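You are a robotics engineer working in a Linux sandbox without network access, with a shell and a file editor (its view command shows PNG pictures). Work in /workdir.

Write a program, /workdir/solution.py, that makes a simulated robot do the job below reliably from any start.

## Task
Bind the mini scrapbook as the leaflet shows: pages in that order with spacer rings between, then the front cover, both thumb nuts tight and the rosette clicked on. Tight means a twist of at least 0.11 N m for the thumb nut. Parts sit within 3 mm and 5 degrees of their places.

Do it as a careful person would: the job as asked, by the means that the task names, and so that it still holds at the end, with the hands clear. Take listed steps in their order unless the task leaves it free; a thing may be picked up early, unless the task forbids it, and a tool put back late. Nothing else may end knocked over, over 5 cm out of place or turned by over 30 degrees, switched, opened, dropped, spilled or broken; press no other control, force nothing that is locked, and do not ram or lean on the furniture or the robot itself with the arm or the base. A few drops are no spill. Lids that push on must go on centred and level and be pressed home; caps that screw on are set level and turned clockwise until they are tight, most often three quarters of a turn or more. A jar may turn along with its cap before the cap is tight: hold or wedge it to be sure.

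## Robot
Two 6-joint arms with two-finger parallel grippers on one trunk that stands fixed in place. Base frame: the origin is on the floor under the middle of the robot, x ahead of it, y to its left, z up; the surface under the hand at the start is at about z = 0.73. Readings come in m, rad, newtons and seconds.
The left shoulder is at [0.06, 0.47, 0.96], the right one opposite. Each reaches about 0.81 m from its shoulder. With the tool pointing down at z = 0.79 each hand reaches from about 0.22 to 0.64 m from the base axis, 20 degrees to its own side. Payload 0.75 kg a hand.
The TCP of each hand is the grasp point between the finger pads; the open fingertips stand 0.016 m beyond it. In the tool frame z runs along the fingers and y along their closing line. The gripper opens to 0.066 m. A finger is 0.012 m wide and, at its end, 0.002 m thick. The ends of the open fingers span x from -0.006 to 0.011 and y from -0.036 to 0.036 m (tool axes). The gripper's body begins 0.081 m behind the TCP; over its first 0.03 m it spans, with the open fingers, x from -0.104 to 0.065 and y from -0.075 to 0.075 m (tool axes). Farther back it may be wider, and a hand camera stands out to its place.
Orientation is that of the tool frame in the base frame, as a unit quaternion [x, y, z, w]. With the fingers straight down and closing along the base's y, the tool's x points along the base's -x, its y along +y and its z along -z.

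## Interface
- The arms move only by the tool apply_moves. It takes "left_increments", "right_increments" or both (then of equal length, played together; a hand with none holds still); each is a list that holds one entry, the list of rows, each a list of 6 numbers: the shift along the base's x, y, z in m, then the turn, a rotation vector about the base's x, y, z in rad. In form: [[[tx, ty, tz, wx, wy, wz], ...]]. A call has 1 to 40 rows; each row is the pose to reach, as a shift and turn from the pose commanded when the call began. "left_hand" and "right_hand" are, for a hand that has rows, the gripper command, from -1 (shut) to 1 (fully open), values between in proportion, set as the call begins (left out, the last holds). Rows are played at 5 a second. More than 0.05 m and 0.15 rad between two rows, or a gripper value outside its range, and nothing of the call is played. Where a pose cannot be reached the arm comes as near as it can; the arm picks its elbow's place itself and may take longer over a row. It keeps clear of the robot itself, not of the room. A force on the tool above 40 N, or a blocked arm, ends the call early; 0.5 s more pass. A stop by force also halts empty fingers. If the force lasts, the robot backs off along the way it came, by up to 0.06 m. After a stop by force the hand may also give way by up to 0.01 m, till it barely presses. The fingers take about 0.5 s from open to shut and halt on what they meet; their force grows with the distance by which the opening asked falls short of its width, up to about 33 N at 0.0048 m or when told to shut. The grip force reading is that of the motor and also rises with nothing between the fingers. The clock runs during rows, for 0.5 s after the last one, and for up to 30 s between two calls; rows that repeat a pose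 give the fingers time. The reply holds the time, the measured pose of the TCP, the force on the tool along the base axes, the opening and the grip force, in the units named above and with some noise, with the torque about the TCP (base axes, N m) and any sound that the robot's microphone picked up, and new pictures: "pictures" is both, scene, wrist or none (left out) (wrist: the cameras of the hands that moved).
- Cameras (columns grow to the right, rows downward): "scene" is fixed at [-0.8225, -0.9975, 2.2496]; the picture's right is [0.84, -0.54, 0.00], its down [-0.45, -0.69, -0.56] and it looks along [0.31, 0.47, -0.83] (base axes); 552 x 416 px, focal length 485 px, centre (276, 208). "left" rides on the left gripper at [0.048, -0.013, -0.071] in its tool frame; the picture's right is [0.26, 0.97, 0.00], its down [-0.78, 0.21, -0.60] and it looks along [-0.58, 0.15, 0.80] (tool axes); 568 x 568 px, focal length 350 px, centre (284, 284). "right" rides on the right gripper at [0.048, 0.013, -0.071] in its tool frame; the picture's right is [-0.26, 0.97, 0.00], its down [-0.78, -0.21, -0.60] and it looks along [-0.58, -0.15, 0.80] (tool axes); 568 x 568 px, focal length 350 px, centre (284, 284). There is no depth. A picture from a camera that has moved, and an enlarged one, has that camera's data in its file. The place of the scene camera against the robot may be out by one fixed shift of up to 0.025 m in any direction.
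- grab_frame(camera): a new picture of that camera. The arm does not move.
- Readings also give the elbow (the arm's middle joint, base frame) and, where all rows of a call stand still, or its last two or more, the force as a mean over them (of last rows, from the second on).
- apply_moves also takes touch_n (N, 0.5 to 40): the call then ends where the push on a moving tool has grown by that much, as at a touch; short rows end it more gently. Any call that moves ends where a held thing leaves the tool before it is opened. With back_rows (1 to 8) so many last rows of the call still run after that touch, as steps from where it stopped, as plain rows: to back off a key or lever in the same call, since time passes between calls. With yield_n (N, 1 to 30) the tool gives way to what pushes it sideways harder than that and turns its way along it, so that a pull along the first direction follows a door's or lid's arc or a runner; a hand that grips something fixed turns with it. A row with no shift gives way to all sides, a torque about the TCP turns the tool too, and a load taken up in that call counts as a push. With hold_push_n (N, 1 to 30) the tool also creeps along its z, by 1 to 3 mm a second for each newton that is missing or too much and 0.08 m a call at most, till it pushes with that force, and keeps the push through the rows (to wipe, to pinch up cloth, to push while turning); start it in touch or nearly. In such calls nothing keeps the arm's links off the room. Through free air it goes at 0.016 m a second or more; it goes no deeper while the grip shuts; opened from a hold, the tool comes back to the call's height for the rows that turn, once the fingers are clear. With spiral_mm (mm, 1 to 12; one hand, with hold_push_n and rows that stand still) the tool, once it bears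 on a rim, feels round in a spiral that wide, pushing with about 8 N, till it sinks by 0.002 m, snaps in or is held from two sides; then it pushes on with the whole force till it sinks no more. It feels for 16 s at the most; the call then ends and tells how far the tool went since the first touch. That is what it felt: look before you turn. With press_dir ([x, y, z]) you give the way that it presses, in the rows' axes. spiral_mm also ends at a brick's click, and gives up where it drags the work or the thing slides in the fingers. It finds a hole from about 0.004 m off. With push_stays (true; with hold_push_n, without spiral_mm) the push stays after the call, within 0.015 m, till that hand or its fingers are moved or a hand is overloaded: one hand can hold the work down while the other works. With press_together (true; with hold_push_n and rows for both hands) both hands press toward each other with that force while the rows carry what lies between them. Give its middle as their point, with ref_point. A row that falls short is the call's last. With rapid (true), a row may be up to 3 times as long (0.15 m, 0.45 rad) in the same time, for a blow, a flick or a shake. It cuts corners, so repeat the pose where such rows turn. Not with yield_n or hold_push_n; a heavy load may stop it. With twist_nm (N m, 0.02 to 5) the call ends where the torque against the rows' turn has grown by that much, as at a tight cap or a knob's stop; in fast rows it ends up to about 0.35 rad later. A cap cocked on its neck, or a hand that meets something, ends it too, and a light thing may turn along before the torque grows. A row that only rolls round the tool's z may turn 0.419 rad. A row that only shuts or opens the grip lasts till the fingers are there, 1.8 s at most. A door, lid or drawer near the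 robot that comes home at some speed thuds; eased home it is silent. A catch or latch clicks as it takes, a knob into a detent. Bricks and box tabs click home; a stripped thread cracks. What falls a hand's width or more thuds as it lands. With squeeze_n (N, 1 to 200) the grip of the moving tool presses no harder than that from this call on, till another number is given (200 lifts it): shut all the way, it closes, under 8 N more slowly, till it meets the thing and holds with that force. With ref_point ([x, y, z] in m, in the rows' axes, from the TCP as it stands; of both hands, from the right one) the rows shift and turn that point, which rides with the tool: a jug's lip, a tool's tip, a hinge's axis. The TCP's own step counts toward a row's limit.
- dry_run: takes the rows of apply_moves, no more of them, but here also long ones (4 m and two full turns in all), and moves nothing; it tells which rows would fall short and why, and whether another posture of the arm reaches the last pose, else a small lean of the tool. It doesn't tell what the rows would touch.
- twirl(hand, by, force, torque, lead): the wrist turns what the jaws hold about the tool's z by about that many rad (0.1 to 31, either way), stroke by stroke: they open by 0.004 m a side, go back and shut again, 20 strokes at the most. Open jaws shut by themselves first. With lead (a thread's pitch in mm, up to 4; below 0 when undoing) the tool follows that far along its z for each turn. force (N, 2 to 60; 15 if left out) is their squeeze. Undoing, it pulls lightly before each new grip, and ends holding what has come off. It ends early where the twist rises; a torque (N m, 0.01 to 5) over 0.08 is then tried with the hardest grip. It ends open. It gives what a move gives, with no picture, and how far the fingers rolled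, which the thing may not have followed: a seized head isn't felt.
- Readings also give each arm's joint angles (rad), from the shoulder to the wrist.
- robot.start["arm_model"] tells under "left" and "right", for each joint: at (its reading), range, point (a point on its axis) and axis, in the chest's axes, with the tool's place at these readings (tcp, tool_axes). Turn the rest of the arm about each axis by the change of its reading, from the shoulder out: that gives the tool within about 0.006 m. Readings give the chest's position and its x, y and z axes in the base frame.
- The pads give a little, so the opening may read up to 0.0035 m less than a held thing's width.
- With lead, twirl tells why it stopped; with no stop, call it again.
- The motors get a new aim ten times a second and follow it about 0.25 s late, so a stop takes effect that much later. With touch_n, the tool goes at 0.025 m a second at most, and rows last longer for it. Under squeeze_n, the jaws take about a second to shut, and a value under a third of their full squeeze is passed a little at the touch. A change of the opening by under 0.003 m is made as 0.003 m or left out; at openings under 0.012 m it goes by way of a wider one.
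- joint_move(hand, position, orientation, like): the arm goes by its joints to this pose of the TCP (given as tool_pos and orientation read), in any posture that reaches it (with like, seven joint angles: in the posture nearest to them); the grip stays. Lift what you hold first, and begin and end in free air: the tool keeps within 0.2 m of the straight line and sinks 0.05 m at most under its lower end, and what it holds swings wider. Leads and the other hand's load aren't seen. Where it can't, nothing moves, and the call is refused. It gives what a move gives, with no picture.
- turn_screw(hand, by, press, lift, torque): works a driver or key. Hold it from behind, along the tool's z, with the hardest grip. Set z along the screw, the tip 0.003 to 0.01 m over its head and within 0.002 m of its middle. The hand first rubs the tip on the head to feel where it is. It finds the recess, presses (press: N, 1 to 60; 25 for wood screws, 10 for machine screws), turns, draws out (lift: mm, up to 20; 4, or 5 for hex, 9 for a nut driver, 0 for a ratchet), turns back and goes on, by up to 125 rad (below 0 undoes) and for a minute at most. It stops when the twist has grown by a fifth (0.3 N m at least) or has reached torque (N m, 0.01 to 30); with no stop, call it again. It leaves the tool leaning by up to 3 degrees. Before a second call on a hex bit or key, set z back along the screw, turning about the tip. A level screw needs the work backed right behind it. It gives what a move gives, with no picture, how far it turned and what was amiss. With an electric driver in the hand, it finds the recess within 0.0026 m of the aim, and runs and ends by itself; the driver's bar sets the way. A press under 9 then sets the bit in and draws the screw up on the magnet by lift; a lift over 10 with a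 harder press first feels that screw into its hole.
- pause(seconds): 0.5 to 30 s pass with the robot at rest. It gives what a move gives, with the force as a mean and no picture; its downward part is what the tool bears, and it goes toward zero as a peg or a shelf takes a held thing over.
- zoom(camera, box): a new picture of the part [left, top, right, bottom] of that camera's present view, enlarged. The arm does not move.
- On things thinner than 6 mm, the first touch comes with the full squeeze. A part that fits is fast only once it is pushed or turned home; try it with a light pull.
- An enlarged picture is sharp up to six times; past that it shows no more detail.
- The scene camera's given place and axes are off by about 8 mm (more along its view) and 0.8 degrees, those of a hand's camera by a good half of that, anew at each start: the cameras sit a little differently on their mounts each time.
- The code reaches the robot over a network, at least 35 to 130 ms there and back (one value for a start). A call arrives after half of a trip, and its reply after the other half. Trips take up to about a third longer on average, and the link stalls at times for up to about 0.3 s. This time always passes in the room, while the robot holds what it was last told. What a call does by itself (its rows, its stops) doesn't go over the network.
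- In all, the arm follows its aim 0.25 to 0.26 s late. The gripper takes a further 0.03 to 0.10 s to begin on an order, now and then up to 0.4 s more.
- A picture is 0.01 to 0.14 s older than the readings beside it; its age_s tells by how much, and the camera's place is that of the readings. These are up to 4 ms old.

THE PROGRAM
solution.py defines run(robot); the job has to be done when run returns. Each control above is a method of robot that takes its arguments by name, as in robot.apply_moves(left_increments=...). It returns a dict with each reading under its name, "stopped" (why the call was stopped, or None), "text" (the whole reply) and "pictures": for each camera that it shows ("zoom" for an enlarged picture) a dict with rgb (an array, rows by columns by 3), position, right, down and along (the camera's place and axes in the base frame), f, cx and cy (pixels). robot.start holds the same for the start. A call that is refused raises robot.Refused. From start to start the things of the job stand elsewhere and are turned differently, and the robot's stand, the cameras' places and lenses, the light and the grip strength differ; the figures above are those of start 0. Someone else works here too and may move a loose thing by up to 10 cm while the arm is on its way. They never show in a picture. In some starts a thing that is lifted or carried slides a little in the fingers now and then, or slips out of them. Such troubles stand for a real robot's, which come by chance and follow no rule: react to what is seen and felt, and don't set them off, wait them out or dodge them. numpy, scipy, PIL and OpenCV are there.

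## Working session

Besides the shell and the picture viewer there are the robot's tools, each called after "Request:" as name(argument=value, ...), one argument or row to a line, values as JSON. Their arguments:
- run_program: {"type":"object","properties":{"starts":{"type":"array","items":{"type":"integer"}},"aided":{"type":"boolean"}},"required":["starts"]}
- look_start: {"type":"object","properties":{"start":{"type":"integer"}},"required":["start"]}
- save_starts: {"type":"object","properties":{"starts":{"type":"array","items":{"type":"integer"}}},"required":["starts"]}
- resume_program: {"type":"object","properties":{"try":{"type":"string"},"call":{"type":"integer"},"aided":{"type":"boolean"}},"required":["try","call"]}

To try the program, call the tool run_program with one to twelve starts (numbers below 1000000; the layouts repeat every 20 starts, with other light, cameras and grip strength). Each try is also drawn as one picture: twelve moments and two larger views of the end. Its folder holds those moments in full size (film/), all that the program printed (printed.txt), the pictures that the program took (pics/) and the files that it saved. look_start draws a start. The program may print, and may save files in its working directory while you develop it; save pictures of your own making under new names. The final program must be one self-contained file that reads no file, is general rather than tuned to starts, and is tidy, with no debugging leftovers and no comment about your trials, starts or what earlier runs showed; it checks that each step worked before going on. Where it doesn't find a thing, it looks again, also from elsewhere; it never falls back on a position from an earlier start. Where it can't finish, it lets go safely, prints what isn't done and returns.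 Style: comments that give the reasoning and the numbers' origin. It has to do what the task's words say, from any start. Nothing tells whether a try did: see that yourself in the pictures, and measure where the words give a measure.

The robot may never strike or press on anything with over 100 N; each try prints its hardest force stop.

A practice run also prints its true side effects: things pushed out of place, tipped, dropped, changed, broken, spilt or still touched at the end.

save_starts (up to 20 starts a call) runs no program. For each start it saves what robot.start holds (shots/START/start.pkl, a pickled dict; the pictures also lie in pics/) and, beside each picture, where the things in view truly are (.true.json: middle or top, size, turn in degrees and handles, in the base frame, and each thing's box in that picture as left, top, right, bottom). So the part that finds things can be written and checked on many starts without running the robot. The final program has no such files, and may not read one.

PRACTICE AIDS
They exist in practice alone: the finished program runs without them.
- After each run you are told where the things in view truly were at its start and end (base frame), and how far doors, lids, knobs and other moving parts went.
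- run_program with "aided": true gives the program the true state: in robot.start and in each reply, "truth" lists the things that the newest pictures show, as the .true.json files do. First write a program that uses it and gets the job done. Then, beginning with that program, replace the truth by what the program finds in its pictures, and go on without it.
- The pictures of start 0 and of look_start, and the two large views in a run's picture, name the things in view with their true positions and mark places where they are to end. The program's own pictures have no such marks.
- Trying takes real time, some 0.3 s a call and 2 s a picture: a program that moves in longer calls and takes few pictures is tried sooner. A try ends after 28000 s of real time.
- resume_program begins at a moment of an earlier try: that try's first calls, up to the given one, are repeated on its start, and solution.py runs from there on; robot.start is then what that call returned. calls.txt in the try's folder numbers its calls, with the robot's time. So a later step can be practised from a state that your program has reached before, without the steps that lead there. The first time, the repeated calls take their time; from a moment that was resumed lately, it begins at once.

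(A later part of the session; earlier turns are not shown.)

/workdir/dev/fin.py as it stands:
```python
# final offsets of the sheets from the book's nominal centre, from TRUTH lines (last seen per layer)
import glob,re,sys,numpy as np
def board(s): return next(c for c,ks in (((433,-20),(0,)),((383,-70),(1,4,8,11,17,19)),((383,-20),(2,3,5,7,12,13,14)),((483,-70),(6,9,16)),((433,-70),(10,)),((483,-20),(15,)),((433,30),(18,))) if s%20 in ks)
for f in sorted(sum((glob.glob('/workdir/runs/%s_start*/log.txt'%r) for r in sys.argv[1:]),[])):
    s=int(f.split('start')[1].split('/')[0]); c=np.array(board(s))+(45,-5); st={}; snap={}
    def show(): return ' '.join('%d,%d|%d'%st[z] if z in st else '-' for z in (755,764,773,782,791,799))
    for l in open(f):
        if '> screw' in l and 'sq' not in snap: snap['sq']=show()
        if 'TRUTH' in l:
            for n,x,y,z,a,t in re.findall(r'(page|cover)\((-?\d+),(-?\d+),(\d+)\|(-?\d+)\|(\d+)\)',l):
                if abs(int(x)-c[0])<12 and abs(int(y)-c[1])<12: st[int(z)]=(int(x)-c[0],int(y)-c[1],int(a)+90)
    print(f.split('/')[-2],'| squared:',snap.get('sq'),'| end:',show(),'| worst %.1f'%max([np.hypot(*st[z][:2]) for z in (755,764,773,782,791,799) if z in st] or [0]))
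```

Request:
run_program(
  starts=[1008,1010,461,464,466,467,469,472,475,476,478,479],
  aided=true,
)

```text
start 1008: the program ran to its end; ended at 1141 s after 912 calls; force stops 0; side effects: none; picture: runs/055_start1008/film.png
truly, at the start (base frame, m): photo page middle [0.383, -0.27, 0.759], turned -90.0 degrees; spacer ring middle [0.283, 0.25, 0.757], turned -90.0 degrees; spacer ring middle [0.283, -0.39, 0.757], turned -90.0 degrees; photo page middle [0.483, 0.12, 0.759], turned -90.0 degrees; spacer ring middle [0.333, 0.25, 0.757], turned -90.0 degrees; spacer ring middle [0.333, -0.39, 0.757], turned -90.0 degrees; photo page middle [0.283, -0.27, 0.759], turned -90.0 degrees; spacer ring middle [0.383, 0.25, 0.757], turned -90.0 degrees; spacer ring middle [0.383, -0.39, 0.757], turned -90.0 degrees; photo page middle [0.283, 0.12, 0.759], turned -90.0 degrees; spacer ring middle [0.433, -0.39, 0.757], turned -90.0 degrees; photo page middle [0.483, -0.27, 0.759], turned -90.0 degrees; spacer ring middle [0.483, -0.39, 0.757], turned -90.0 degrees; front cover middle [0.383, 0.12, 0.758], turned -90.0 degrees; thumb nut middle [0.308, -0.005, 0.753], turned 90.0 degrees; thumb nut middle [0.308, -0.065, 0.753], turned 90.0 degrees
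truly, at the end (base frame, m): photo page middle [0.427, -0.075, 0.755], turned -90.0 degrees; photo page middle [0.427, -0.075, 0.764], turned -91.0 degrees; photo page middle [0.427, -0.075, 0.773], turned -91.0 degrees; photo page middle [0.427, -0.074, 0.782], turned -90.0 degrees; photo page middle [0.427, -0.074, 0.791], turned -91.0 degrees; front cover middle [0.427, -0.075, 0.799], turned -90.0 degrees; snap rosette middle [0.426, -0.123, 0.808], turned 86.0 degrees; binding board middle [0.383, -0.07, 0.744], turned -90.0 degrees; back cover middle [0.427, -0.076, 0.778], turned -90.0 degrees; pink baby t-shirt middle [0.61, -0.616, 0.752], its own corners (two of the hem, then the upper outer ends) [[0.657, -0.643, 0.732], [0.597, -0.673, 0.732], [0.562, -0.645, 0.731], [0.688, -0.549, 0.731]], the middle of its top edge [0.581, -0.623, 0.76], 28% lying open; mini scrapbook leaflet middle [0.685, -0.112, 0.863], turned -87.0 degrees
bound

start 1010: the program ran to its end; ended at 1204 s after 994 calls; force stops 0; side effects: none; picture: runs/055_start1010/film.png
truly, at the start (base frame, m): photo page middle [0.433, -0.27, 0.759], turned -90.0 degrees; spacer ring middle [0.333, 0.25, 0.757], turned -90.0 degrees; photo page middle [0.533, 0.12, 0.759], turned -90.0 degrees; spacer ring middle [0.383, 0.25, 0.757], turned -90.0 degrees; spacer ring middle [0.383, -0.39, 0.757], turned -90.0 degrees; spacer ring middle [0.433, 0.25, 0.757], turned -90.0 degrees; spacer ring middle [0.433, -0.39, 0.757], turned -90.0 degrees; photo page middle [0.333, 0.12, 0.759], turned -90.0 degrees; spacer ring middle [0.483, -0.39, 0.757], turned -90.0 degrees; photo page middle [0.533, -0.27, 0.759], turned -90.0 degrees; spacer ring middle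 [0.533, 0.25, 0.757], turned -90.0 degrees; spacer ring middle [0.533, -0.39, 0.757], turned -90.0 degrees; front cover middle [0.433, 0.12, 0.758], turned -90.0 degrees; thumb nut middle [0.358, -0.005, 0.753], turned 90.0 degrees; thumb nut middle [0.358, -0.065, 0.753], turned 90.0 degrees; snap rosette middle [0.358, -0.132, 0.757], turned 90.0 degrees
truly, at the end (base frame, m): photo page middle [0.478, -0.075, 0.755], turned -91.0 degrees; photo page middle [0.477, -0.075, 0.764], turned -92.0 degrees; photo page middle [0.477, -0.075, 0.773], turned -90.0 degrees; photo page middle [0.477, -0.075, 0.782], turned -90.0 degrees; photo page middle [0.477, -0.075, 0.791], turned -91.0 degrees; front cover middle [0.477, -0.075, 0.799], turned -90.0 degrees; thumb nut middle [0.459, -0.019, 0.804], turned 53.0 degrees; snap rosette middle [0.476, -0.123, 0.808], turned 87.0 degrees; binding board middle [0.433, -0.07, 0.744], turned -90.0 degrees; back cover middle [0.478, -0.076, 0.778], turned -90.0 degrees; pink baby t-shirt middle [0.66, -0.616, 0.752], its own corners (two of the hem, then the upper outer ends) [[0.707, -0.643, 0.732], [0.647, -0.673, 0.732], [0.612, -0.645, 0.731], [0.738, -0.549, 0.731]], the middle of its top edge [0.631, -0.623, 0.76], 28% lying open
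bound

start 461: the program ran to its end; ended at 1038 s after 866 calls; force stops 0; side effects: none; picture: runs/055_start461/film.png
truly, at the start (base frame, m): photo page middle [0.383, -0.27, 0.759], turned -90.0 degrees; spacer ring middle [0.283, 0.25, 0.757], turned -90.0 degrees; photo page middle [0.483, 0.12, 0.759], turned -90.0 degrees; spacer ring middle [0.333, 0.25, 0.757], turned -90.0 degrees; spacer ring middle [0.333, -0.39, 0.757], turned -90.0 degrees; photo page middle [0.283, -0.27, 0.759], turned -90.0 degrees; spacer ring middle [0.383, 0.25, 0.757], turned -90.0 degrees; spacer ring middle [0.383, -0.39, 0.757], turned -90.0 degrees; photo page middle [0.283, 0.12, 0.759], turned -90.0 degrees; spacer ring middle [0.433, 0.25, 0.757], turned -90.0 degrees; spacer ring middle [0.433, -0.39, 0.757], turned -90.0 degrees; photo page middle [0.483, -0.27, 0.759], turned -90.0 degrees; spacer ring middle [0.483, -0.39, 0.757], turned -90.0 degrees; front cover middle [0.383, 0.12, 0.758], turned -90.0 degrees; thumb nut middle [0.308, -0.005, 0.753], turned 90.0 degrees; thumb nut middle [0.308, -0.065, 0.753], turned 90.0 degrees
truly, at the end (base frame, m): photo page middle [0.428, -0.075, 0.755], turned -90.0 degrees; photo page middle [0.428, -0.074, 0.764], turned -90.0 degrees; photo page middle [0.428, -0.074, 0.773], turned -89.0 degrees; photo page middle [0.428, -0.074, 0.782], turned -89.0 degrees; photo page middle [0.428, -0.074, 0.791], turned -89.0 degrees; front cover middle [0.428, -0.075, 0.799], turned -89.0 degrees; snap rosette middle [0.429, -0.123, 0.808], turned -130.0 degrees; binding board middle [0.383, -0.07, 0.744], turned -90.0 degrees; back cover middle [0.428, -0.075, 0.778], turned -89.0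 degrees; pink baby t-shirt middle [0.61, -0.616, 0.752], its own corners (two of the hem, then the upper outer ends) [[0.657, -0.643, 0.732], [0.597, -0.673, 0.732], [0.562, -0.645, 0.731], [0.688, -0.549, 0.731]], the middle of its top edge [0.581, -0.623, 0.76], 28% lying open; mini scrapbook leaflet middle [0.672, -0.135, 0.863], turned -84.0 degrees
bound

start 464: the program ran to its end; ended at 1060 s after 880 calls; force stops 0; side effects: none; picture: runs/055_start464/film.png
truly, at the start (base frame, m): photo page middle [0.383, -0.27, 0.759], turned -90.0 degrees; spacer ring middle [0.283, 0.25, 0.757], turned -90.0 degrees; photo page middle [0.483, 0.12, 0.759], turned -90.0 degrees; spacer ring middle [0.333, 0.25, 0.757], turned -90.0 degrees; photo page middle [0.283, -0.27, 0.759], turned -90.0 degrees; spacer ring middle [0.383, 0.25, 0.757], turned -90.0 degrees; spacer ring middle [0.383, -0.39, 0.757], turned -90.0 degrees; photo page middle [0.283, 0.12, 0.759], turned -90.0 degrees; spacer ring middle [0.433, 0.25, 0.757], turned -90.0 degrees; spacer ring middle [0.433, -0.39, 0.757], turned -90.0 degrees; photo page middle [0.483, -0.27, 0.759], turned -90.0 degrees; spacer ring middle [0.483, -0.39, 0.757], turned -90.0 degrees; front cover middle [0.383, 0.12, 0.758], turned -90.0 degrees; thumb nut middle [0.308, -0.005, 0.753], turned 90.0 degrees; thumb nut middle [0.308, -0.065, 0.753], turned 90.0 degrees; back cover middle [0.428, -0.075, 0.778], turned -90.0 degrees
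truly, at the end (base frame, m): photo page middle [0.428, -0.075, 0.755], turned -91.0 degrees; photo page middle [0.426, -0.074, 0.764], turned -93.0 degrees; photo page middle [0.426, -0.074, 0.773], turned -93.0 degrees; photo page middle [0.426, -0.074, 0.782], turned -92.0 degrees; photo page middle [0.425, -0.074, 0.791], turned -93.0 degrees; front cover middle [0.427, -0.075, 0.799], turned -91.0 degrees; snap rosette middle [0.426, -0.123, 0.808], turned 86.0 degrees; binding board middle [0.383, -0.07, 0.744], turned -90.0 degrees; back cover middle [0.428, -0.075, 0.778], turned -91.0 degrees; mini scrapbook leaflet middle [0.699, -0.16, 0.863], turned -97.0 degrees; pink baby t-shirt middle [0.61, -0.616, 0.752], its own corners (two of the hem, then the upper outer ends) [[0.657, -0.643, 0.732], [0.597, -0.673, 0.732], [0.562, -0.645, 0.731], [0.688, -0.549, 0.731]], the middle of its top edge [0.581, -0.623, 0.76], 28% lying open
bound

start 466: the program ran to its end; ended at 1342 s after 1098 calls; force stops 0; side effects: none; picture: runs/055_start466/film.png
truly, at the start (base frame, m): photo page middle [0.483, -0.27, 0.759], turned -90.0 degrees; spacer ring middle [0.383, 0.25, 0.757], turned -90.0 degrees; spacer ring middle [0.383, -0.39, 0.757], turned -90.0 degrees; photo page middle [0.583, 0.12, 0.759], turned -90.0 degrees; spacer ring middle [0.433, 0.25, 0.757], turned -90.0 degrees; spacer ring middle [0.433, -0.39, 0.757], turned -90.0 degrees; photo page middle [0.383, -0.27, 0.759], turned -90.0 degrees; spacer ring middle [0.483, -0.39, 0.757], turned -90.0 degrees; photo page middle [0.383, 0.12, 0.759], turned -90.0 degrees; spacer ring middle [0.533, -0.39, 0.757], turned -90.0 degrees; photo page middle [0.583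, -0.27, 0.759], turned -90.0 degrees; spacer ring middle [0.583, 0.25, 0.757], turned -90.0 degrees; spacer ring middle [0.583, -0.39, 0.757], turned -90.0 degrees; front cover middle [0.483, 0.12, 0.758], turned -90.0 degrees; thumb nut middle [0.391, 0.008, 0.753], turned 1.0 degrees; thumb nut middle [0.408, -0.065, 0.753], turned 90.0 degrees
truly, at the end (base frame, m): photo page middle [0.528, -0.075, 0.755], turned -92.0 degrees; photo page middle [0.528, -0.075, 0.764], turned -91.0 degrees; photo page middle [0.528, -0.075, 0.773], turned -91.0 degrees; photo page middle [0.528, -0.075, 0.782], turned -90.0 degrees; photo page middle [0.528, -0.075, 0.791], turned -91.0 degrees; front cover middle [0.53, -0.076, 0.799], turned -89.0 degrees; thumb nut middle [0.51, -0.019, 0.804], turned -38.0 degrees; snap rosette middle [0.531, -0.123, 0.808], turned 87.0 degrees; binding board middle [0.483, -0.071, 0.744], turned -90.0 degrees; back cover middle [0.528, -0.076, 0.778], turned -91.0 degrees
bound

start 467: the program ran to its end; ended at 1060 s after 904 calls; force stops 0; side effects: none; picture: runs/055_start467/film.png
truly, at the start (base frame, m): photo page middle [0.383, -0.219, 0.759], turned -90.0 degrees; spacer ring middle [0.283, 0.3, 0.757], turned -90.0 degrees; spacer ring middle [0.283, -0.34, 0.757], turned -90.0 degrees; photo page middle [0.483, 0.171, 0.759], turned -90.0 degrees; spacer ring middle [0.333, 0.3, 0.757], turned -90.0 degrees; spacer ring middle [0.333, -0.34, 0.757], turned -90.0 degrees; photo page middle [0.283, -0.219, 0.759], turned -90.0 degrees; spacer ring middle [0.383, 0.3, 0.757], turned -90.0 degrees; spacer ring middle [0.383, -0.34, 0.757], turned -90.0 degrees; photo page middle [0.283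, 0.171, 0.759], turned -90.0 degrees; spacer ring middle [0.433, -0.34, 0.757], turned -90.0 degrees; photo page middle [0.483, -0.219, 0.759], turned -90.0 degrees; spacer ring middle [0.483, 0.3, 0.757], turned -90.0 degrees; spacer ring middle [0.483, -0.34, 0.757], turned -90.0 degrees; front cover middle [0.383, 0.17, 0.758], turned -90.0 degrees; thumb nut middle [0.308, 0.045, 0.753], turned 90.0 degrees
truly, at the end (base frame, m): photo page middle [0.428, -0.025, 0.755], turned -90.0 degrees; photo page middle [0.428, -0.024, 0.764], turned -90.0 degrees; photo page middle [0.428, -0.024, 0.773], turned -90.0 degrees; photo page middle [0.427, -0.024, 0.782], turned -90.0 degrees; photo page middle [0.427, -0.024, 0.791], turned -90.0 degrees; spacer ring middle [0.408, 0.03, 0.792], turned -51.0 degrees; front cover middle [0.427, -0.024, 0.799], turned -90.0 degrees; thumb nut middle [0.447, 0.031, 0.804], turned 68.0 degrees; snap rosette middle [0.427, -0.072, 0.808], turned 84.0 degrees; binding board middle [0.383, -0.02, 0.744], turned -90.0 degrees; back cover middle [0.428, -0.025, 0.778], turned -90.0 degrees; pink baby t-shirt middle [0.61, -0.566, 0.752], its own corners (two of the hem, then the upper outer ends) [[0.657, -0.593, 0.732], [0.597, -0.623, 0.732], [0.562, -0.595, 0.731], [0.689, -0.499, 0.731]], the middle of its top edge [0.581, -0.573, 0.76], 28% lying open
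bound

start 469: the program ran to its end; ended at 1217 s after 986 calls; force stops 0; side effects: none; picture: runs/055_start469/film.png
truly, at the start (base frame, m): photo page middle [0.483, -0.27, 0.759], turned -90.0 degrees; spacer ring middle [0.383, 0.25, 0.757], turned -90.0 degrees; spacer ring middle [0.383, -0.39, 0.757], turned -90.0 degrees; photo page middle [0.583, 0.12, 0.759], turned -90.0 degrees; spacer ring middle [0.433, 0.25, 0.757], turned -90.0 degrees; spacer ring middle [0.433, -0.39, 0.757], turned -90.0 degrees; photo page middle [0.383, -0.27, 0.759], turned -90.0 degrees; spacer ring middle [0.483, 0.25, 0.757], turned -90.0 degrees; spacer ring middle [0.483, -0.39, 0.757], turned -90.0 degrees; photo page middle [0.383, 0.12, 0.759], turned -90.0 degrees; spacer ring middle [0.533, -0.39, 0.757], turned -90.0 degrees; photo page middle [0.583, -0.27, 0.759], turned -90.0 degrees; spacer ring middle [0.583, 0.25, 0.757], turned -90.0 degrees; spacer ring middle [0.583, -0.39, 0.757], turned -90.0 degrees; front cover middle [0.483, 0.12, 0.758], turned -90.0 degrees; thumb nut middle [0.408, -0.005, 0.753], turned 90.0 degrees
truly, at the end (base frame, m): photo page middle [0.528, -0.076, 0.755], turned -91.0 degrees; photo page middle [0.527, -0.075, 0.764], turned -91.0 degrees; photo page middle [0.527, -0.075, 0.773], turned -91.0 degrees; photo page middle [0.527, -0.075, 0.782], turned -91.0 degrees; photo page middle [0.528, -0.075, 0.791], turned -89.0 degrees; front cover middle [0.53, -0.076, 0.799], turned -89.0 degrees; snap rosette middle [0.531, -0.124, 0.808], turned -36.0 degrees; binding board middle [0.483, -0.07, 0.744], turned -90.0 degrees; back cover middle [0.528, -0.076, 0.778], turned -90.0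 degrees
bound

start 472: the program ran to its end; ended at 1154 s after 978 calls; force stops 0; side effects: none; picture: runs/055_start472/film.png
truly, at the start (base frame, m): photo page middle [0.383, -0.219, 0.759], turned -90.0 degrees; spacer ring middle [0.283, 0.3, 0.757], turned -90.0 degrees; spacer ring middle [0.283, -0.34, 0.757], turned -90.0 degrees; photo page middle [0.483, 0.171, 0.759], turned -90.0 degrees; spacer ring middle [0.333, 0.3, 0.757], turned -90.0 degrees; spacer ring middle [0.333, -0.34, 0.757], turned -90.0 degrees; photo page middle [0.283, -0.219, 0.759], turned -90.0 degrees; spacer ring middle [0.383, 0.3, 0.757], turned -90.0 degrees; spacer ring middle [0.383, -0.34, 0.757], turned -90.0 degrees; photo page middle [0.283, 0.171, 0.759], turned -90.0 degrees; spacer ring middle [0.433, 0.3, 0.757], turned -90.0 degrees; spacer ring middle [0.433, -0.34, 0.757], turned -90.0 degrees; photo page middle [0.483, -0.219, 0.759], turned -90.0 degrees; spacer ring middle [0.483, -0.34, 0.757], turned -90.0 degrees; front cover middle [0.383, 0.17, 0.758], turned -90.0 degrees; thumb nut middle [0.308, 0.045, 0.753], turned 90.0 degrees
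truly, at the end (base frame, m): photo page middle [0.427, -0.025, 0.755], turned -90.0 degrees; photo page middle [0.427, -0.024, 0.764], turned -90.0 degrees; photo page middle [0.427, -0.024, 0.773], turned -90.0 degrees; photo page middle [0.426, -0.024, 0.782], turned -90.0 degrees; photo page middle [0.426, -0.024, 0.791], turned -90.0 degrees; front cover middle [0.426, -0.024, 0.799], turned -90.0 degrees; thumb nut middle [0.408, 0.031, 0.804], turned 61.0 degrees; thumb nut middle [0.446, 0.031, 0.804], turned 88.0 degrees; snap rosette middle [0.426, -0.072, 0.808], turned 85.0 degrees; binding board middle [0.383, -0.019, 0.744], turned -90.0 degrees; back cover middle [0.427, -0.025, 0.778], turned -90.0 degrees; pink baby t-shirt middle [0.61, -0.566, 0.752], its own corners (two of the hem, then the upper outer ends) [[0.657, -0.593, 0.732], [0.597, -0.623, 0.732], [0.562, -0.595, 0.731], [0.689, -0.499, 0.731]], the middle of its top edge [0.581, -0.573, 0.76], 28% lying open
bound

start 475: the program ran to its end; ended at 1310 s after 1023 calls; force stops 0; side effects: none; picture: runs/055_start475/film.png
truly, at the start (base frame, m): photo page middle [0.483, -0.22, 0.759], turned -90.0 degrees; spacer ring middle [0.383, 0.3, 0.757], turned -90.0 degrees; spacer ring middle [0.383, -0.34, 0.757], turned -90.0 degrees; photo page middle [0.583, 0.17, 0.759], turned -90.0 degrees; spacer ring middle [0.433, 0.3, 0.757], turned -90.0 degrees; spacer ring middle [0.433, -0.34, 0.757], turned -90.0 degrees; photo page middle [0.383, -0.22, 0.759], turned -90.0 degrees; photo page middle [0.383, 0.17, 0.759], turned -90.0 degrees; spacer ring middle [0.533, -0.34, 0.757], turned -90.0 degrees; photo page middle [0.583, -0.22, 0.759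], turned -90.0 degrees; spacer ring middle [0.583, 0.3, 0.757], turned -90.0 degrees; spacer ring middle [0.583, -0.34, 0.757], turned -90.0 degrees; front cover middle [0.483, 0.17, 0.758], turned -90.0 degrees; thumb nut middle [0.408, 0.045, 0.753], turned 90.0 degrees; thumb nut middle [0.408, -0.015, 0.753], turned 90.0 degrees; snap rosette middle [0.392, -0.086, 0.757], turned -152.0 degrees
truly, at the end (base frame, m): photo page middle [0.527, -0.025, 0.755], turned -91.0 degrees; photo page middle [0.528, -0.024, 0.764], turned -90.0 degrees; photo page middle [0.528, -0.024, 0.773], turned -89.0 degrees; photo page middle [0.528, -0.024, 0.782], turned -90.0 degrees; photo page middle [0.527, -0.024, 0.791], turned -90.0 degrees; spacer ring middle [0.508, 0.03, 0.792], turned -61.0 degrees; front cover middle [0.526, -0.026, 0.799], turned -90.0 degrees; thumb nut middle [0.508, 0.031, 0.804], turned 61.0 degrees; thumb nut middle [0.546, 0.031, 0.804], turned 65.0 degrees; snap rosette middle [0.526, -0.074, 0.808], turned -155.0 degrees; binding board middle [0.483, -0.02, 0.744], turned -90.0 degrees; back cover middle [0.527, -0.025, 0.778], turned -90.0 degrees
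bound

start 476: the program ran to its end; ended at 1184 s after 942 calls; force stops 0; side effects: none; picture: runs/055_start476/film.png
truly, at the start (base frame, m): photo page middle [0.483, -0.269, 0.759], turned -90.0 degrees; spacer ring middle [0.383, 0.25, 0.757], turned -90.0 degrees; spacer ring middle [0.383, -0.39, 0.757], turned -90.0 degrees; photo page middle [0.583, 0.121, 0.759], turned -90.0 degrees; spacer ring middle [0.433, 0.25, 0.757], turned -90.0 degrees; spacer ring middle [0.433, -0.39, 0.757], turned -90.0 degrees; photo page middle [0.383, -0.269, 0.759], turned -90.0 degrees; spacer ring middle [0.483, 0.25, 0.757], turned -90.0 degrees; spacer ring middle [0.483, -0.39, 0.757], turned -90.0 degrees; photo page middle [0.383, 0.121, 0.759], turned -90.0 degrees; spacer ring middle [0.533, 0.25, 0.757], turned -90.0 degrees; spacer ring middle [0.533, -0.39, 0.757], turned -90.0 degrees; photo page middle [0.583, -0.269, 0.759], turned -90.0 degrees; spacer ring middle [0.583, 0.25, 0.757], turned -90.0 degrees; spacer ring middle [0.583, -0.39, 0.757], turned -90.0 degrees; front cover middle [0.483, 0.12, 0.758], turned -90.0 degrees
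truly, at the end (base frame, m): photo page middle [0.528, -0.075, 0.755], turned -92.0 degrees; photo page middle [0.526, -0.075, 0.764], turned -93.0 degrees; photo page middle [0.526, -0.074, 0.773], turned -93.0 degrees; photo page middle [0.527, -0.074, 0.782], turned -91.0 degrees; photo page middle [0.528, -0.074, 0.791], turned -90.0 degrees; front cover middle [0.528, -0.075, 0.799], turned -90.0 degrees; thumb nut middle [0.51, -0.019, 0.804], turned 25.0 degrees; snap rosette middle [0.528, -0.123, 0.808], turned 42.0 degrees; binding board middle [0.483, -0.07, 0.744], turned -90.0 degrees; back cover middle [0.528, -0.075, 0.778], turned -91.0 degrees
bound

start 478: the program ran to its end; ended at 1151 s after 944 calls; force stops 0; side effects: none; picture: runs/055_start478/film.png
truly, at the start (base frame, m): photo page middle [0.433, -0.169, 0.759], turned -90.0 degrees; spacer ring middle [0.333, 0.35, 0.757], turned -90.0 degrees; spacer ring middle [0.333, -0.29, 0.757], turned -90.0 degrees; photo page middle [0.533, 0.221, 0.759], turned -90.0 degrees; spacer ring middle [0.383, 0.35, 0.757], turned -90.0 degrees; spacer ring middle [0.383, -0.29, 0.757], turned -90.0 degrees; photo page middle [0.333, -0.169, 0.759], turned -90.0 degrees; spacer ring middle [0.433, -0.29, 0.757], turned -90.0 degrees; photo page middle [0.333, 0.221, 0.759], turned -90.0 degrees; spacer ring middle [0.483, -0.29, 0.757], turned -90.0 degrees; photo page middle [0.533, -0.169, 0.759], turned -90.0 degrees; spacer ring middle [0.533, 0.35, 0.757], turned -90.0 degrees; spacer ring middle [0.533, -0.29, 0.757], turned -90.0 degrees; front cover middle [0.433, 0.22, 0.758], turned -90.0 degrees; thumb nut middle [0.358, 0.095, 0.753], turned 90.0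 degrees; thumb nut middle [0.358, 0.035, 0.753], turned 90.0 degrees
truly, at the end (base frame, m): photo page middle [0.478, 0.025, 0.755], turned -90.0 degrees; photo page middle [0.477, 0.026, 0.764], turned -90.0 degrees; photo page middle [0.477, 0.026, 0.773], turned -90.0 degrees; photo page middle [0.477, 0.026, 0.782], turned -90.0 degrees; photo page middle [0.477, 0.026, 0.791], turned -90.0 degrees; front cover middle [0.477, 0.026, 0.799], turned -90.0 degrees; thumb nut middle [0.496, 0.081, 0.804], turned 65.0 degrees; thumb nut middle [0.458, 0.081, 0.804], turned 69.0 degrees; snap rosette middle [0.477, -0.022, 0.808], turned 105.0 degrees; pink baby t-shirt middle [0.66, -0.516, 0.752], its own corners (two of the hem, then the upper outer ends) [[0.707, -0.543, 0.732], [0.647, -0.573, 0.732], [0.612, -0.545, 0.731], [0.739, -0.449, 0.731]], the middle of its top edge [0.631, -0.523, 0.76], 28% lying open; binding board middle [0.433, 0.03, 0.744], turned -90.0 degrees; back cover middle [0.477, 0.025, 0.778], turned -90.0 degrees
bound

start 479: the program ran to its end; ended at 971 s after 846 calls; force stops 0; side effects: none; picture: runs/055_start479/film.png
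truly, at the start (base frame, m): photo page middle [0.383, -0.27, 0.759], turned -90.0 degrees; photo page middle [0.483, 0.12, 0.759], turned -90.0 degrees; spacer ring middle [0.333, 0.25, 0.757], turned -90.0 degrees; spacer ring middle [0.333, -0.39, 0.757], turned -90.0 degrees; photo page middle [0.283, -0.27, 0.759], turned -90.0 degrees; spacer ring middle [0.383, 0.25, 0.757], turned -90.0 degrees; spacer ring middle [0.383, -0.39, 0.757], turned -90.0 degrees; photo page middle [0.283, 0.12, 0.759], turned -90.0 degrees; spacer ring middle [0.433, 0.25, 0.757], turned -90.0 degrees; spacer ring middle [0.433, -0.39, 0.757], turned -90.0 degrees; photo page middle [0.483, -0.27, 0.759], turned -90.0 degrees; spacer ring middle [0.483, -0.39, 0.757], turned -90.0 degrees; front cover middle [0.383, 0.12, 0.758], turned -90.0 degrees; thumb nut middle [0.308, -0.005, 0.753], turned 90.0 degrees; thumb nut middle [0.316, -0.06, 0.753], turned -22.0 degrees; back cover middle [0.428, -0.075, 0.778], turned -90.0 degrees
truly, at the end (base frame, m): photo page middle [0.428, -0.075, 0.755], turned -91.0 degrees; photo page middle [0.427, -0.075, 0.764], turned -91.0 degrees; photo page middle [0.427, -0.075, 0.773], turned -91.0 degrees; photo page middle [0.427, -0.075, 0.782], turned -92.0 degrees; front cover middle [0.426, -0.075, 0.799], turned -92.0 degrees; snap rosette middle [0.424, -0.123, 0.808], turned 85.0 degrees; binding board middle [0.383, -0.07, 0.744], turned -90.0 degrees; back cover middle [0.428, -0.076, 0.778], turned -90.0 degrees; pink baby t-shirt middle [0.61, -0.616, 0.752], its own corners (two of the hem, then the upper outer ends) [[0.657, -0.643, 0.732], [0.597, -0.673, 0.732], [0.562, -0.645, 0.731], [0.688, -0.549, 0.731]],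 the middle of its top edge [0.581, -0.623, 0.76], 28% lying open; mini scrapbook leaflet middle [0.716, -0.136, 0.863], turned -106.0 degrees
bound
```

```bash
cd /workdir && python3 dev/fin.py 055 | cut -c1-170; for d in runs/055_*; do echo == $d; grep -E "OFFSET|prod|COAX|DROOP|put_down|Traceback" $d/log.txt | cut -c1-60 | tr '\n' ';' | tr -s ' '; echo; done; python3 dev/t75.py 55 3 | cut -c1-160
```

```text
055_start1008 | squared: -1,0|0 -1,0|-1 -2,0|-2 0,1|-1 0,1|-1 0,0|-1 | end: -1,0|0 0,0|-1 -1,0|-1 -1,1|0 0,1|-1 -1,0|0 | worst 1.4
055_start1010 | squared: 0,0|-1 -1,1|-1 0,0|1 0,1|1 -1,0|0 -1,0|0 | end: 0,0|-1 -1,0|-2 0,0|1 -1,0|0 -1,0|-1 -1,1|1 | worst 1.4
055_start461 | squared: 0,0|1 -1,1|0 -1,1|0 -1,1|1 -1,1|0 0,0|0 | end: 0,-1|-1 0,1|0 0,1|0 -1,1|0 -1,1|1 -1,0|1 | worst 1.4
055_start464 | squared: -1,0|0 -1,0|-2 -2,0|-2 -1,0|-1 -2,0|-1 0,-1|0 | end: 0,0|-1 -2,1|-3 -2,1|-3 -2,1|-2 -3,1|-2 -1,0|-1 | worst 3.2
055_start466 | squared: 0,-1|-2 -2,1|-1 0,1|0 0,1|0 0,1|0 -2,0|-1 | end: 0,0|-2 1,0|-1 0,0|-1 0,0|1 0,0|-1 2,-1|1 | worst 2.2
055_start467 | squared: 0,1|1 -1,2|0 0,2|1 -1,1|0 -1,2|1 -1,1|1 | end: 0,0|0 0,1|0 0,2|0 0,1|0 0,1|0 -1,1|0 | worst 2.0
055_start469 | squared: 0,0|-1 0,1|-1 0,1|-1 0,1|0 -2,1|0 1,0|2 | end: 0,-1|-1 -1,0|-1 0,1|-1 -1,0|-1 0,1|1 2,-1|1 | worst 2.2
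055_start472 | squared: -1,2|0 -2,2|0 -1,2|0 -2,2|-1 -1,2|0 -1,2|0 | end: -1,0|0 -1,1|0 -1,2|0 -2,1|0 -2,1|0 -2,1|0 | worst 2.2
055_start475 | squared: -1,1|0 0,2|1 0,1|2 0,1|0 0,1|2 0,1|2 | end: -1,0|-1 0,1|0 0,1|2 0,1|2 -1,1|0 -2,-1|0 | worst 2.2
055_start476 | squared: -1,0|0 -3,0|-2 -2,1|-1 -1,1|1 0,0|1 1,0|3 | end: 0,0|-2 -2,0|-3 -2,1|-3 -1,1|-1 0,1|0 0,0|0 | worst 2.2
055_start478 | squared: 0,1|0 -1,1|-1 -1,2|0 0,2|0 -1,2|0 -1,1|-1 | end: 0,1|0 -1,1|-1 -1,2|0 -1,2|1 -1,1|0 -2,1|0 | worst 2.2
055_start479 | squared: 0,1|1 -1,1|0 0,0|0 -3,0|-1 0,1|2 1,0|2 | end: 0,0|-1 -1,0|-1 -1,0|-1 -1,0|-2 -1,1|0 -2,0|-2 | worst 2.0
== runs/055_start1008
 605.3 OFFSET [-1.4 1.4 0. ]; 741.0 OFFSET [-0. -2. 0.]; 771.7 r prod [1.5 3.3 4.5] 0.0 [-10.9 -14.3 0.2] w 15.; 775.2 r prod [ 0.2 0.2 -1. ] 0.0 [-12.7 -16.4 0.9] w ; 775.2 COAX True; 908.2 DROOP;1085.5 OFFSET [1.4 1.4 0. ];1123.9 r prod [1.2 1.1 2.4] 0.0 [-2.6 -4. -0.1] w 27.0 l;1127.5 r prod [-0.5 -0.2 0.3] 0.0 [ 0.5 -0.1 1.8] w 27.;1127.5 COAX True;
== runs/055_start1010
 636.7 OFFSET [ 1.4 -1.4 0. ]; 777.2 OFFSET [0. 2. 0.]; 805.3 r prod [-0.7 -0.2 -1.6] 0.0 [0. 2.2 0.5] w 16.6 l; 805.3 COAX True;1031.0 DROOP;1153.5 OFFSET [-1.4 -1.4 0. ];1187.1 r prod [ 1.8 -0.6 2.5] 0.0 [-8.1 -6.4 0.2] w 26.;1190.6 r prod [-1.3 -0.3 0.6] 0.0 [-3.3 -2.3 0.6] w 26.;1190.6 COAX True;
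== runs/055_start461
 578.2 OFFSET [-0. -2. 0.]; 618.2 r prod [1.7 1.3 3.7] 0.0 [-3.8 -4.1 1.7] w 16.8 l; 621.8 r prod [1.1 0. 4.4] 0.0 [-4.2 -5.2 1.6] w 16.8 l; 625.5 r prod [ 0.1 -1.4 -0.8] 0.0 [ -9.6 -11.3 1. ] w ; 625.5 COAX True; 713.8 OFFSET [1.4 1.4 0. ]; 741.2 r prod [1.6 2.4 3.3] 0.0 [-1.8 -0.6 2. ] w 15.9 l; 744.9 r prod [ 1.7 -1.7 4.2] 0.0 [0.2 0.7 2. ] w 15.9 l; 748.5 r prod [ 0.4 -1.9 3.4] 0.0 [-3.7 -4.3 1.3] w 15.; 752.1 r prod [ 1.9 -1.3 3.1] 0.0 [-2.5 -2.8 4.2] w 15.; 755.7 r prod [ 0.2 -0.6 2.2] 0.0 [-3.5 -2.6 1.5] w 15.; 759.4 r prod [ 0.2 -0.9 1.4] 0.0 [-4.8 -5.3 0. ] w 15.; 762.9 r prod [-0.8 -0.7 1.4] 0.0 [-3. -3.1 0.8] w 15.; 766.7 r prod [ 0.7 -0.6 -0.3] 0.0 [1.2 1.6 2.2] w 15.9 l; 766.7 COAX True; 931.2 DROOP; 985.5 OFFSET [-2. 0. 0.];1021.4 r prod [0.1 0.2 1.8] 0.0 [-1.5 -1.1 2.7] w 27.0 l;1025.0 r prod [-0.3 -0.3 -0.2] 0.0 [4.4 5. 3.6] w 27.0 l;1025.0 COAX True;
== runs/055_start464
 594.6 OFFSET [-1.4 1.4 0. ]; 713.0 OFFSET [-0. -2. 0.]; 743.5 r prod [ 0.5 -0. 1.9] 0.0 [ -7.7 -10.2 -0.9] w ; 747.1 r prod [-1.5 -0.3 -1.3] 0.0 [-0.9 -1.6 -0.9] w 15.; 747.1 COAX True; 872.9 DROOP; 988.0 OFFSET [1.4 1.4 0. ];1023.5 r prod [0.6 2.2 2.3] 0.0 [-0.4 -0.1 2.7] w 27.0 l;1027.1 r prod [-0.1 -0. 2.3] 0.0 [0.4 0. 2.1] w 27.0 l;1030.7 r prod [-0.6 -0.1 2.6] 0.0 [3.5 2.8 1.6] w 27.0 l;1034.3 r prod [-0.4 -0.2 2.3] 0.0 [-1.1 -1.1 1.9] w 27.;1037.8 r prod [-0.6 -0. 1.4] 0.0 [-0.5 -0.8 2.2] w 27.;1041.3 r prod [-0.9 0. 1.3] 0.0 [-5.1 -5. -0.7] w 27.;1044.9 r prod [-1.3 -0.1 1.4] 0.0 [-2.1 -1.1 1.3] w 27.;1048.5 r prod [-0.2 -0.1 -0.4] 0.0 [-3.6 -3.2 2.5] w 27.;1048.5 COAX True;
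== runs/055_start466
 664.4 OFFSET [ 1.4 -1.4 0. ]; 698.7 r prod [ 2.3 -0.7 3.6] 0.0 [3.4 3. 2.8] w 16.9 l; 702.2 r prod [-0.7 -1.2 -1.5] 0.0 [3.7 4.8 4.3] w 16.8 l; 702.2 COAX True; 849.4 OFFSET [0. 2. 0.]; 878.5 r prod [-1.3 -0.1 -1.3] 0.0 [-2.7 -1.1 3.2] w 16.; 878.5 COAX True;1165.1 DROOP;1293.5 OFFSET [-1.4 -1.4 0. ];1328.5 r prod [ 0.2 -0.3 0.2] 0.0 [-12.8 -8.6 0.2] w ;1328.5 COAX True;
== runs/055_start467
 571.7 OFFSET [0. 2. 0.]; 605.1 l prod [2.3 0.1 3.3] 0.0 [ 12.4 -12.1 5.4] w 15.; 608.5 l prod [-1.1 1.1 2.3] 0.0 [0.2 0.3 1.2] w 15.8 l; 612.0 l prod [-2. 1.2 1.3] 0.0 [ 13.6 -13.8 2.1] w ; 615.6 l prod [-1.3 1.3 -1.8] 0.0 [ 15.6 -16. 5.4] w ; 615.6 COAX True; 694.6 OFFSET [-1.4 -1.4 0. ]; 951.3 DROOP; 996.5 OFFSET [ 2. -0. 0.];1032.5 r prod [ 2. -0.1 2.3] 0.0 [-8.1 -8.1 0.3] w 27.;1036.0 r prod [ 1.7 -0.3 2.1] 0.0 [-1.7 -0.1 2.7] w 27.;1039.7 r prod [ 1.7 -3.3 2.4] 0.0 [-9.5 -9. 1. ] w 27.;1043.2 r prod [ 3.4 -1.1 2.2] 0.0 [0.8 0.8 2.4] w 27.1 l;1046.8 r prod [ 0.4 -0.2 0.5] 0.0 [-9.3 -8.1 0.8] w 27.;1046.8 COAX True;
== runs/055_start469
 666.8 OFFSET [-0. -2. 0.]; 708.3 r prod [ 1.4 -0.5 3.4] 0.0 [-5.4 -6.3 1.2] w 16.; 712.0 r prod [-1.3 -1.8 -1.5] 0.0 [11.4 9.1 5.8] w 15.; 715.6 r prod [-1.8 -1.6 -1.4] 0.0 [-1.7 -2.9 2.3] w 15.; 719.5 r prod [-0.9 -1.2 -1.6] 0.0 [7.8 5.4 3.9] w 15.8 l; 719.5 COAX True; 873.6 OFFSET [1.4 1.4 0. ]; 904.7 r prod [-1.3 -0.5 -1.6] 0.0 [-6.8 -7. 1.3] w 15.; 904.7 COAX True;1115.7 DROOP;1171.7 OFFSET [-2. 0. 0.];1205.1 r prod [-0.2 -0.6 -0.3] 0.0 [5.5 3.2 3.3] w 26.6 l;1205.1 COAX True;
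== runs/055_start472
 609.3 OFFSET [-1.4 1.4 0. ]; 646.8 l prod [ 2.2 -1.4 3.3] 0.0 [-12.3 13.3 1.4] w ; 650.3 l prod [ 0.4 0.7 -0.3] 0.0 [-10.8 11.3 0.7] w ; 650.3 COAX True; 729.5 OFFSET [-0. -2. 0.]; 766.2 l prod [ 0.8 -0.3 0.2] 0.0 [-8.5 10.2 -0.4] w 15.; 766.2 COAX True; 987.5 DROOP;1103.1 OFFSET [1.4 1.4 0. ];1139.9 r prod [0.2 1.6 2.8] 0.0 [12.3 15.2 5.2] w 27.1 l;1143.5 r prod [-1.3 -0.9 0.9] 0.0 [9.3 9.3 1.4] w 27.1 l;1143.5 COAX True;
== runs/055_start475
 671.1 OFFSET [0. 2. 0.]; 708.9 l prod [-1.3 1.8 -0.5] 0.0 [-9.3 6.7 0.1] w 16.; 712.6 l prod [-1.2 1.8 -0.9] 0.0 [ 3.9 -2.8 0.2] w 16.; 716.2 l prod [-0.9 0.4 -1.6] 0.0 [-2.9 2. 2.3] w 16.; 716.2 COAX True; 871.8 OFFSET [-1.4 -1.4 0. ];1124.3 DROOP;1169.5 OFFSET [ 2. -0. 0.];1206.3 r prod [4.1 3.7 2.4] 0.0 [-14. -12.6 3.2] w 26.;1210.0 r prod [5. 2.8 2.7] 0.0 [-5. -3.4 2.6] w 26.8 l;1213.7 r prod [4.4 2.4 2.5] 0.0 [-14.1 -12. 2.5] w 26.;1217.6 r prod [5.5 3.4 2.3] 0.0 [-13.6 -13.2 1.5] w 26.;1221.3 r prod [ 8. 6.7 -0.5] 0.0 [-16. -13. 0.2] w ;1225.1 r prod [10. 8.1 -1.3] 0.0 [-15.7 -14.8 0.6] w ;1228.9 r prod [10.8 9. 0.1] 0.0 [-9.9 -9.7 1.6] w 26.;1232.9 r prod [ 6.5 4.3 -0.6] 0.0 [-0.1 -1.7 3.1] w 26.;1232.9 COAX True;1238.2 > put_down right;1286.1 r prod [1.9 1.6 2.6] 0.0 [-7.2 -6.9 1.1] w 26.8 l;1289.8 r prod [-0.2 -0.6 2.6] 0.0 [-2.8 -4. 2.5] w 26.;1293.6 r prod [-0.3 -0. 2.5] 0.0 [-8.4 -7.3 0.5] w 26.;1297.4 r prod [-0.3 -0.2 -0.4] 0.0 [5.9 5.8 1.5] w 26.8 l;1297.4 COAX True;
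== runs/055_start476
 633.0 OFFSET [-1.4 1.4 0. ]; 810.0 OFFSET [-0. -2. 0.]; 841.3 r prod [1.4 0.4 3.5] 0.0 [9.5 8.4 3.6] w 16.8 lead; 845.4 r prod [-2.5 -0.7 3.8] 0.0 [0.4 0.5 4. ] w 16.8 l; 848.9 r prod [-2.3 -0.5 3.7] 0.0 [-10.7 -10.4 -0.4] w ; 852.7 r prod [-3.1 -1. -0.2] 0.0 [ -9.7 -10.6 -1.7] w ; 856.2 r prod [-1.4 -1. -1.3] 0.0 [ 0.3 -1.6 3.5] w 16.; 856.2 COAX True;1021.5 DROOP;1135.1 OFFSET [1.4 1.4 0. ];1167.5 r prod [0.5 1.9 3. ] 0.0 [2.1 2.7 3.9] w 27.2 lead;1171.0 r prod [-1. -0.6 0.6] 0.0 [-7.7 -5.8 1. ] w 27.;1171.0 COAX True;
== runs/055_start478
 616.1 OFFSET [ 1.4 -1.4 0. ]; 646.3 l prod [-0. 0.5 -0.8] 0.0 [-13.4 11.7 -0.6] w ; 646.3 COAX True; 736.3 OFFSET [0. 2. 0.]; 766.5 l prod [1.1 0. 0.5] 0.0 [-12.7 12.1 1.6] w 15.; 766.5 COAX True; 942.3 DROOP;1053.9 OFFSET [-1.4 -1.4 0. ];1090.5 r prod [2. 1. 0.8] 0.0 [-5.6 -5.7 2.8] w 26.9 l;1094.2 r prod [2.2 1.3 0.5] 0.0 [-13.8 -12.6 2.2] w 26.;1097.8 r prod [1.9 1.4 0.4] 0.0 [-16.1 -16.1 1.5] w 26.;1101.5 r prod [1.6 2. 0.6] 0.0 [-15. -14.6 2.7] w 26.;1105.1 r prod [4.4 2.2 1.4] 0.0 [-17.6 -19.7 2.2] w 26.;1108.8 r prod [4.7 2.5 2. ] 0.0 [-17.9 -18.1 2.8] w 26.;1112.5 r prod [4.1 2.5 1.2] 0.0 [-16.4 -17.1 4.2] w 26.;1116.2 r prod [4.9 2.6 1.1] 0.0 [-13.7 -14.8 3.8] w 26.;1116.2 COAX False;
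== runs/055_start479
 570.0 OFFSET [0. 2. 0.]; 606.6 r prod [-0.8 -0.5 -0.9] 0.0 [-6. -7.7 -0.7] w 15.; 606.6 COAX True; 686.5 OFFSET [-1.4 -1.4 0. ]; 881.0 DROOP; 927.1 OFFSET [ 2. -0. 0.]; 960.4 r prod [0.1 0.4 0.2] 0.0 [-3.6 -3.3 0.3] w 27.0 l; 960.4 COAX True;
Counter({('run', 'ok'): 469, ('tight', 'ok'): 185, ('tight', 'open'): 15, ('run', 'open'): 13})
Counter({('run', 1): 11, ('tight', 1): 8, ('run', 2): 1, ('tight', 5): 1, ('tight', 2): 1})
('run', 'ok') [-0.1 -0.   0.5 -0.4 -0.2 -0.8] [0.8 0.9 1.9 1.1 0.4 1.5]
('run', 'open') [ 0.5 -0.4 -0.4  2.1  1.2  0.5] [1.6 1.6 5.5 2.2 1.4 2. ]
('tight', 'open') [0.  0.  3.7 3.1 0.2 3.5] [1.7 1.4 7.3 1.8 1.5 6.2]
('tight', 'ok') [-0.1 -0.   0.9 -0.4  0.1  0.1] [1.1 1.  2.1 1.1 0.5 2. ]
055_start1008 tight
    open [ 3.3 -3.  18.9] [ 5.6  0.5 10.6]  -1 -32  28   5 -17  -2   4 -47  30  -2 -17  12 76 7
    open [-0.3  0.3 -5.5] [ 2.8 -0.7 -3.4]  -3 -48  16   8  -2  -6   4 -49  24  -3 -11  11 76 7
    open [-1.   1.8 -5.4] [ 0.4 -2.3 -3.3]  -4 -50   9   6   0  -6   3 -53  22  -2 -21  10 76 7
    open [-2.1  0.  -5.1] [ 1.9 -1.6 -2.5]  -2 -53  14   7  -9  -6   3 -53  22  -5 -17  10 75 7
    open [ 2.3 -1.5 12.2] [ 7.   2.6 11. ]  -3 -22   9   8  -9  -5   4 -32  24  -3 -18  12 76 7
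055_start1008 run
    open [-0.4 -0.1 -5.2] [ 4.8  0.6 -1.4]  -4 -52  11  11  -4 -11   5 -55  30  -9 -19  19 107 -7
    open [ 1.9  0.6 -5.1] [ 4.4 -1.  -1.3]  -8 -48   2  14   6 -17   7 -48  16 -11 -15  23 107 -7
055_start1008 tight
    open [ 0.8 -0.3  9.8] [ 4.3  0.7 11.1]  -2 -15 -16   2   6  -9   3 -16  -5  -2   0   9 78 10
    open [ 2.5 -0.2  7.7] [4.9 1.6 4.1]  -3 -15  -3   2  -2  -3   4 -19  -3  -6   7   4 78 9
```

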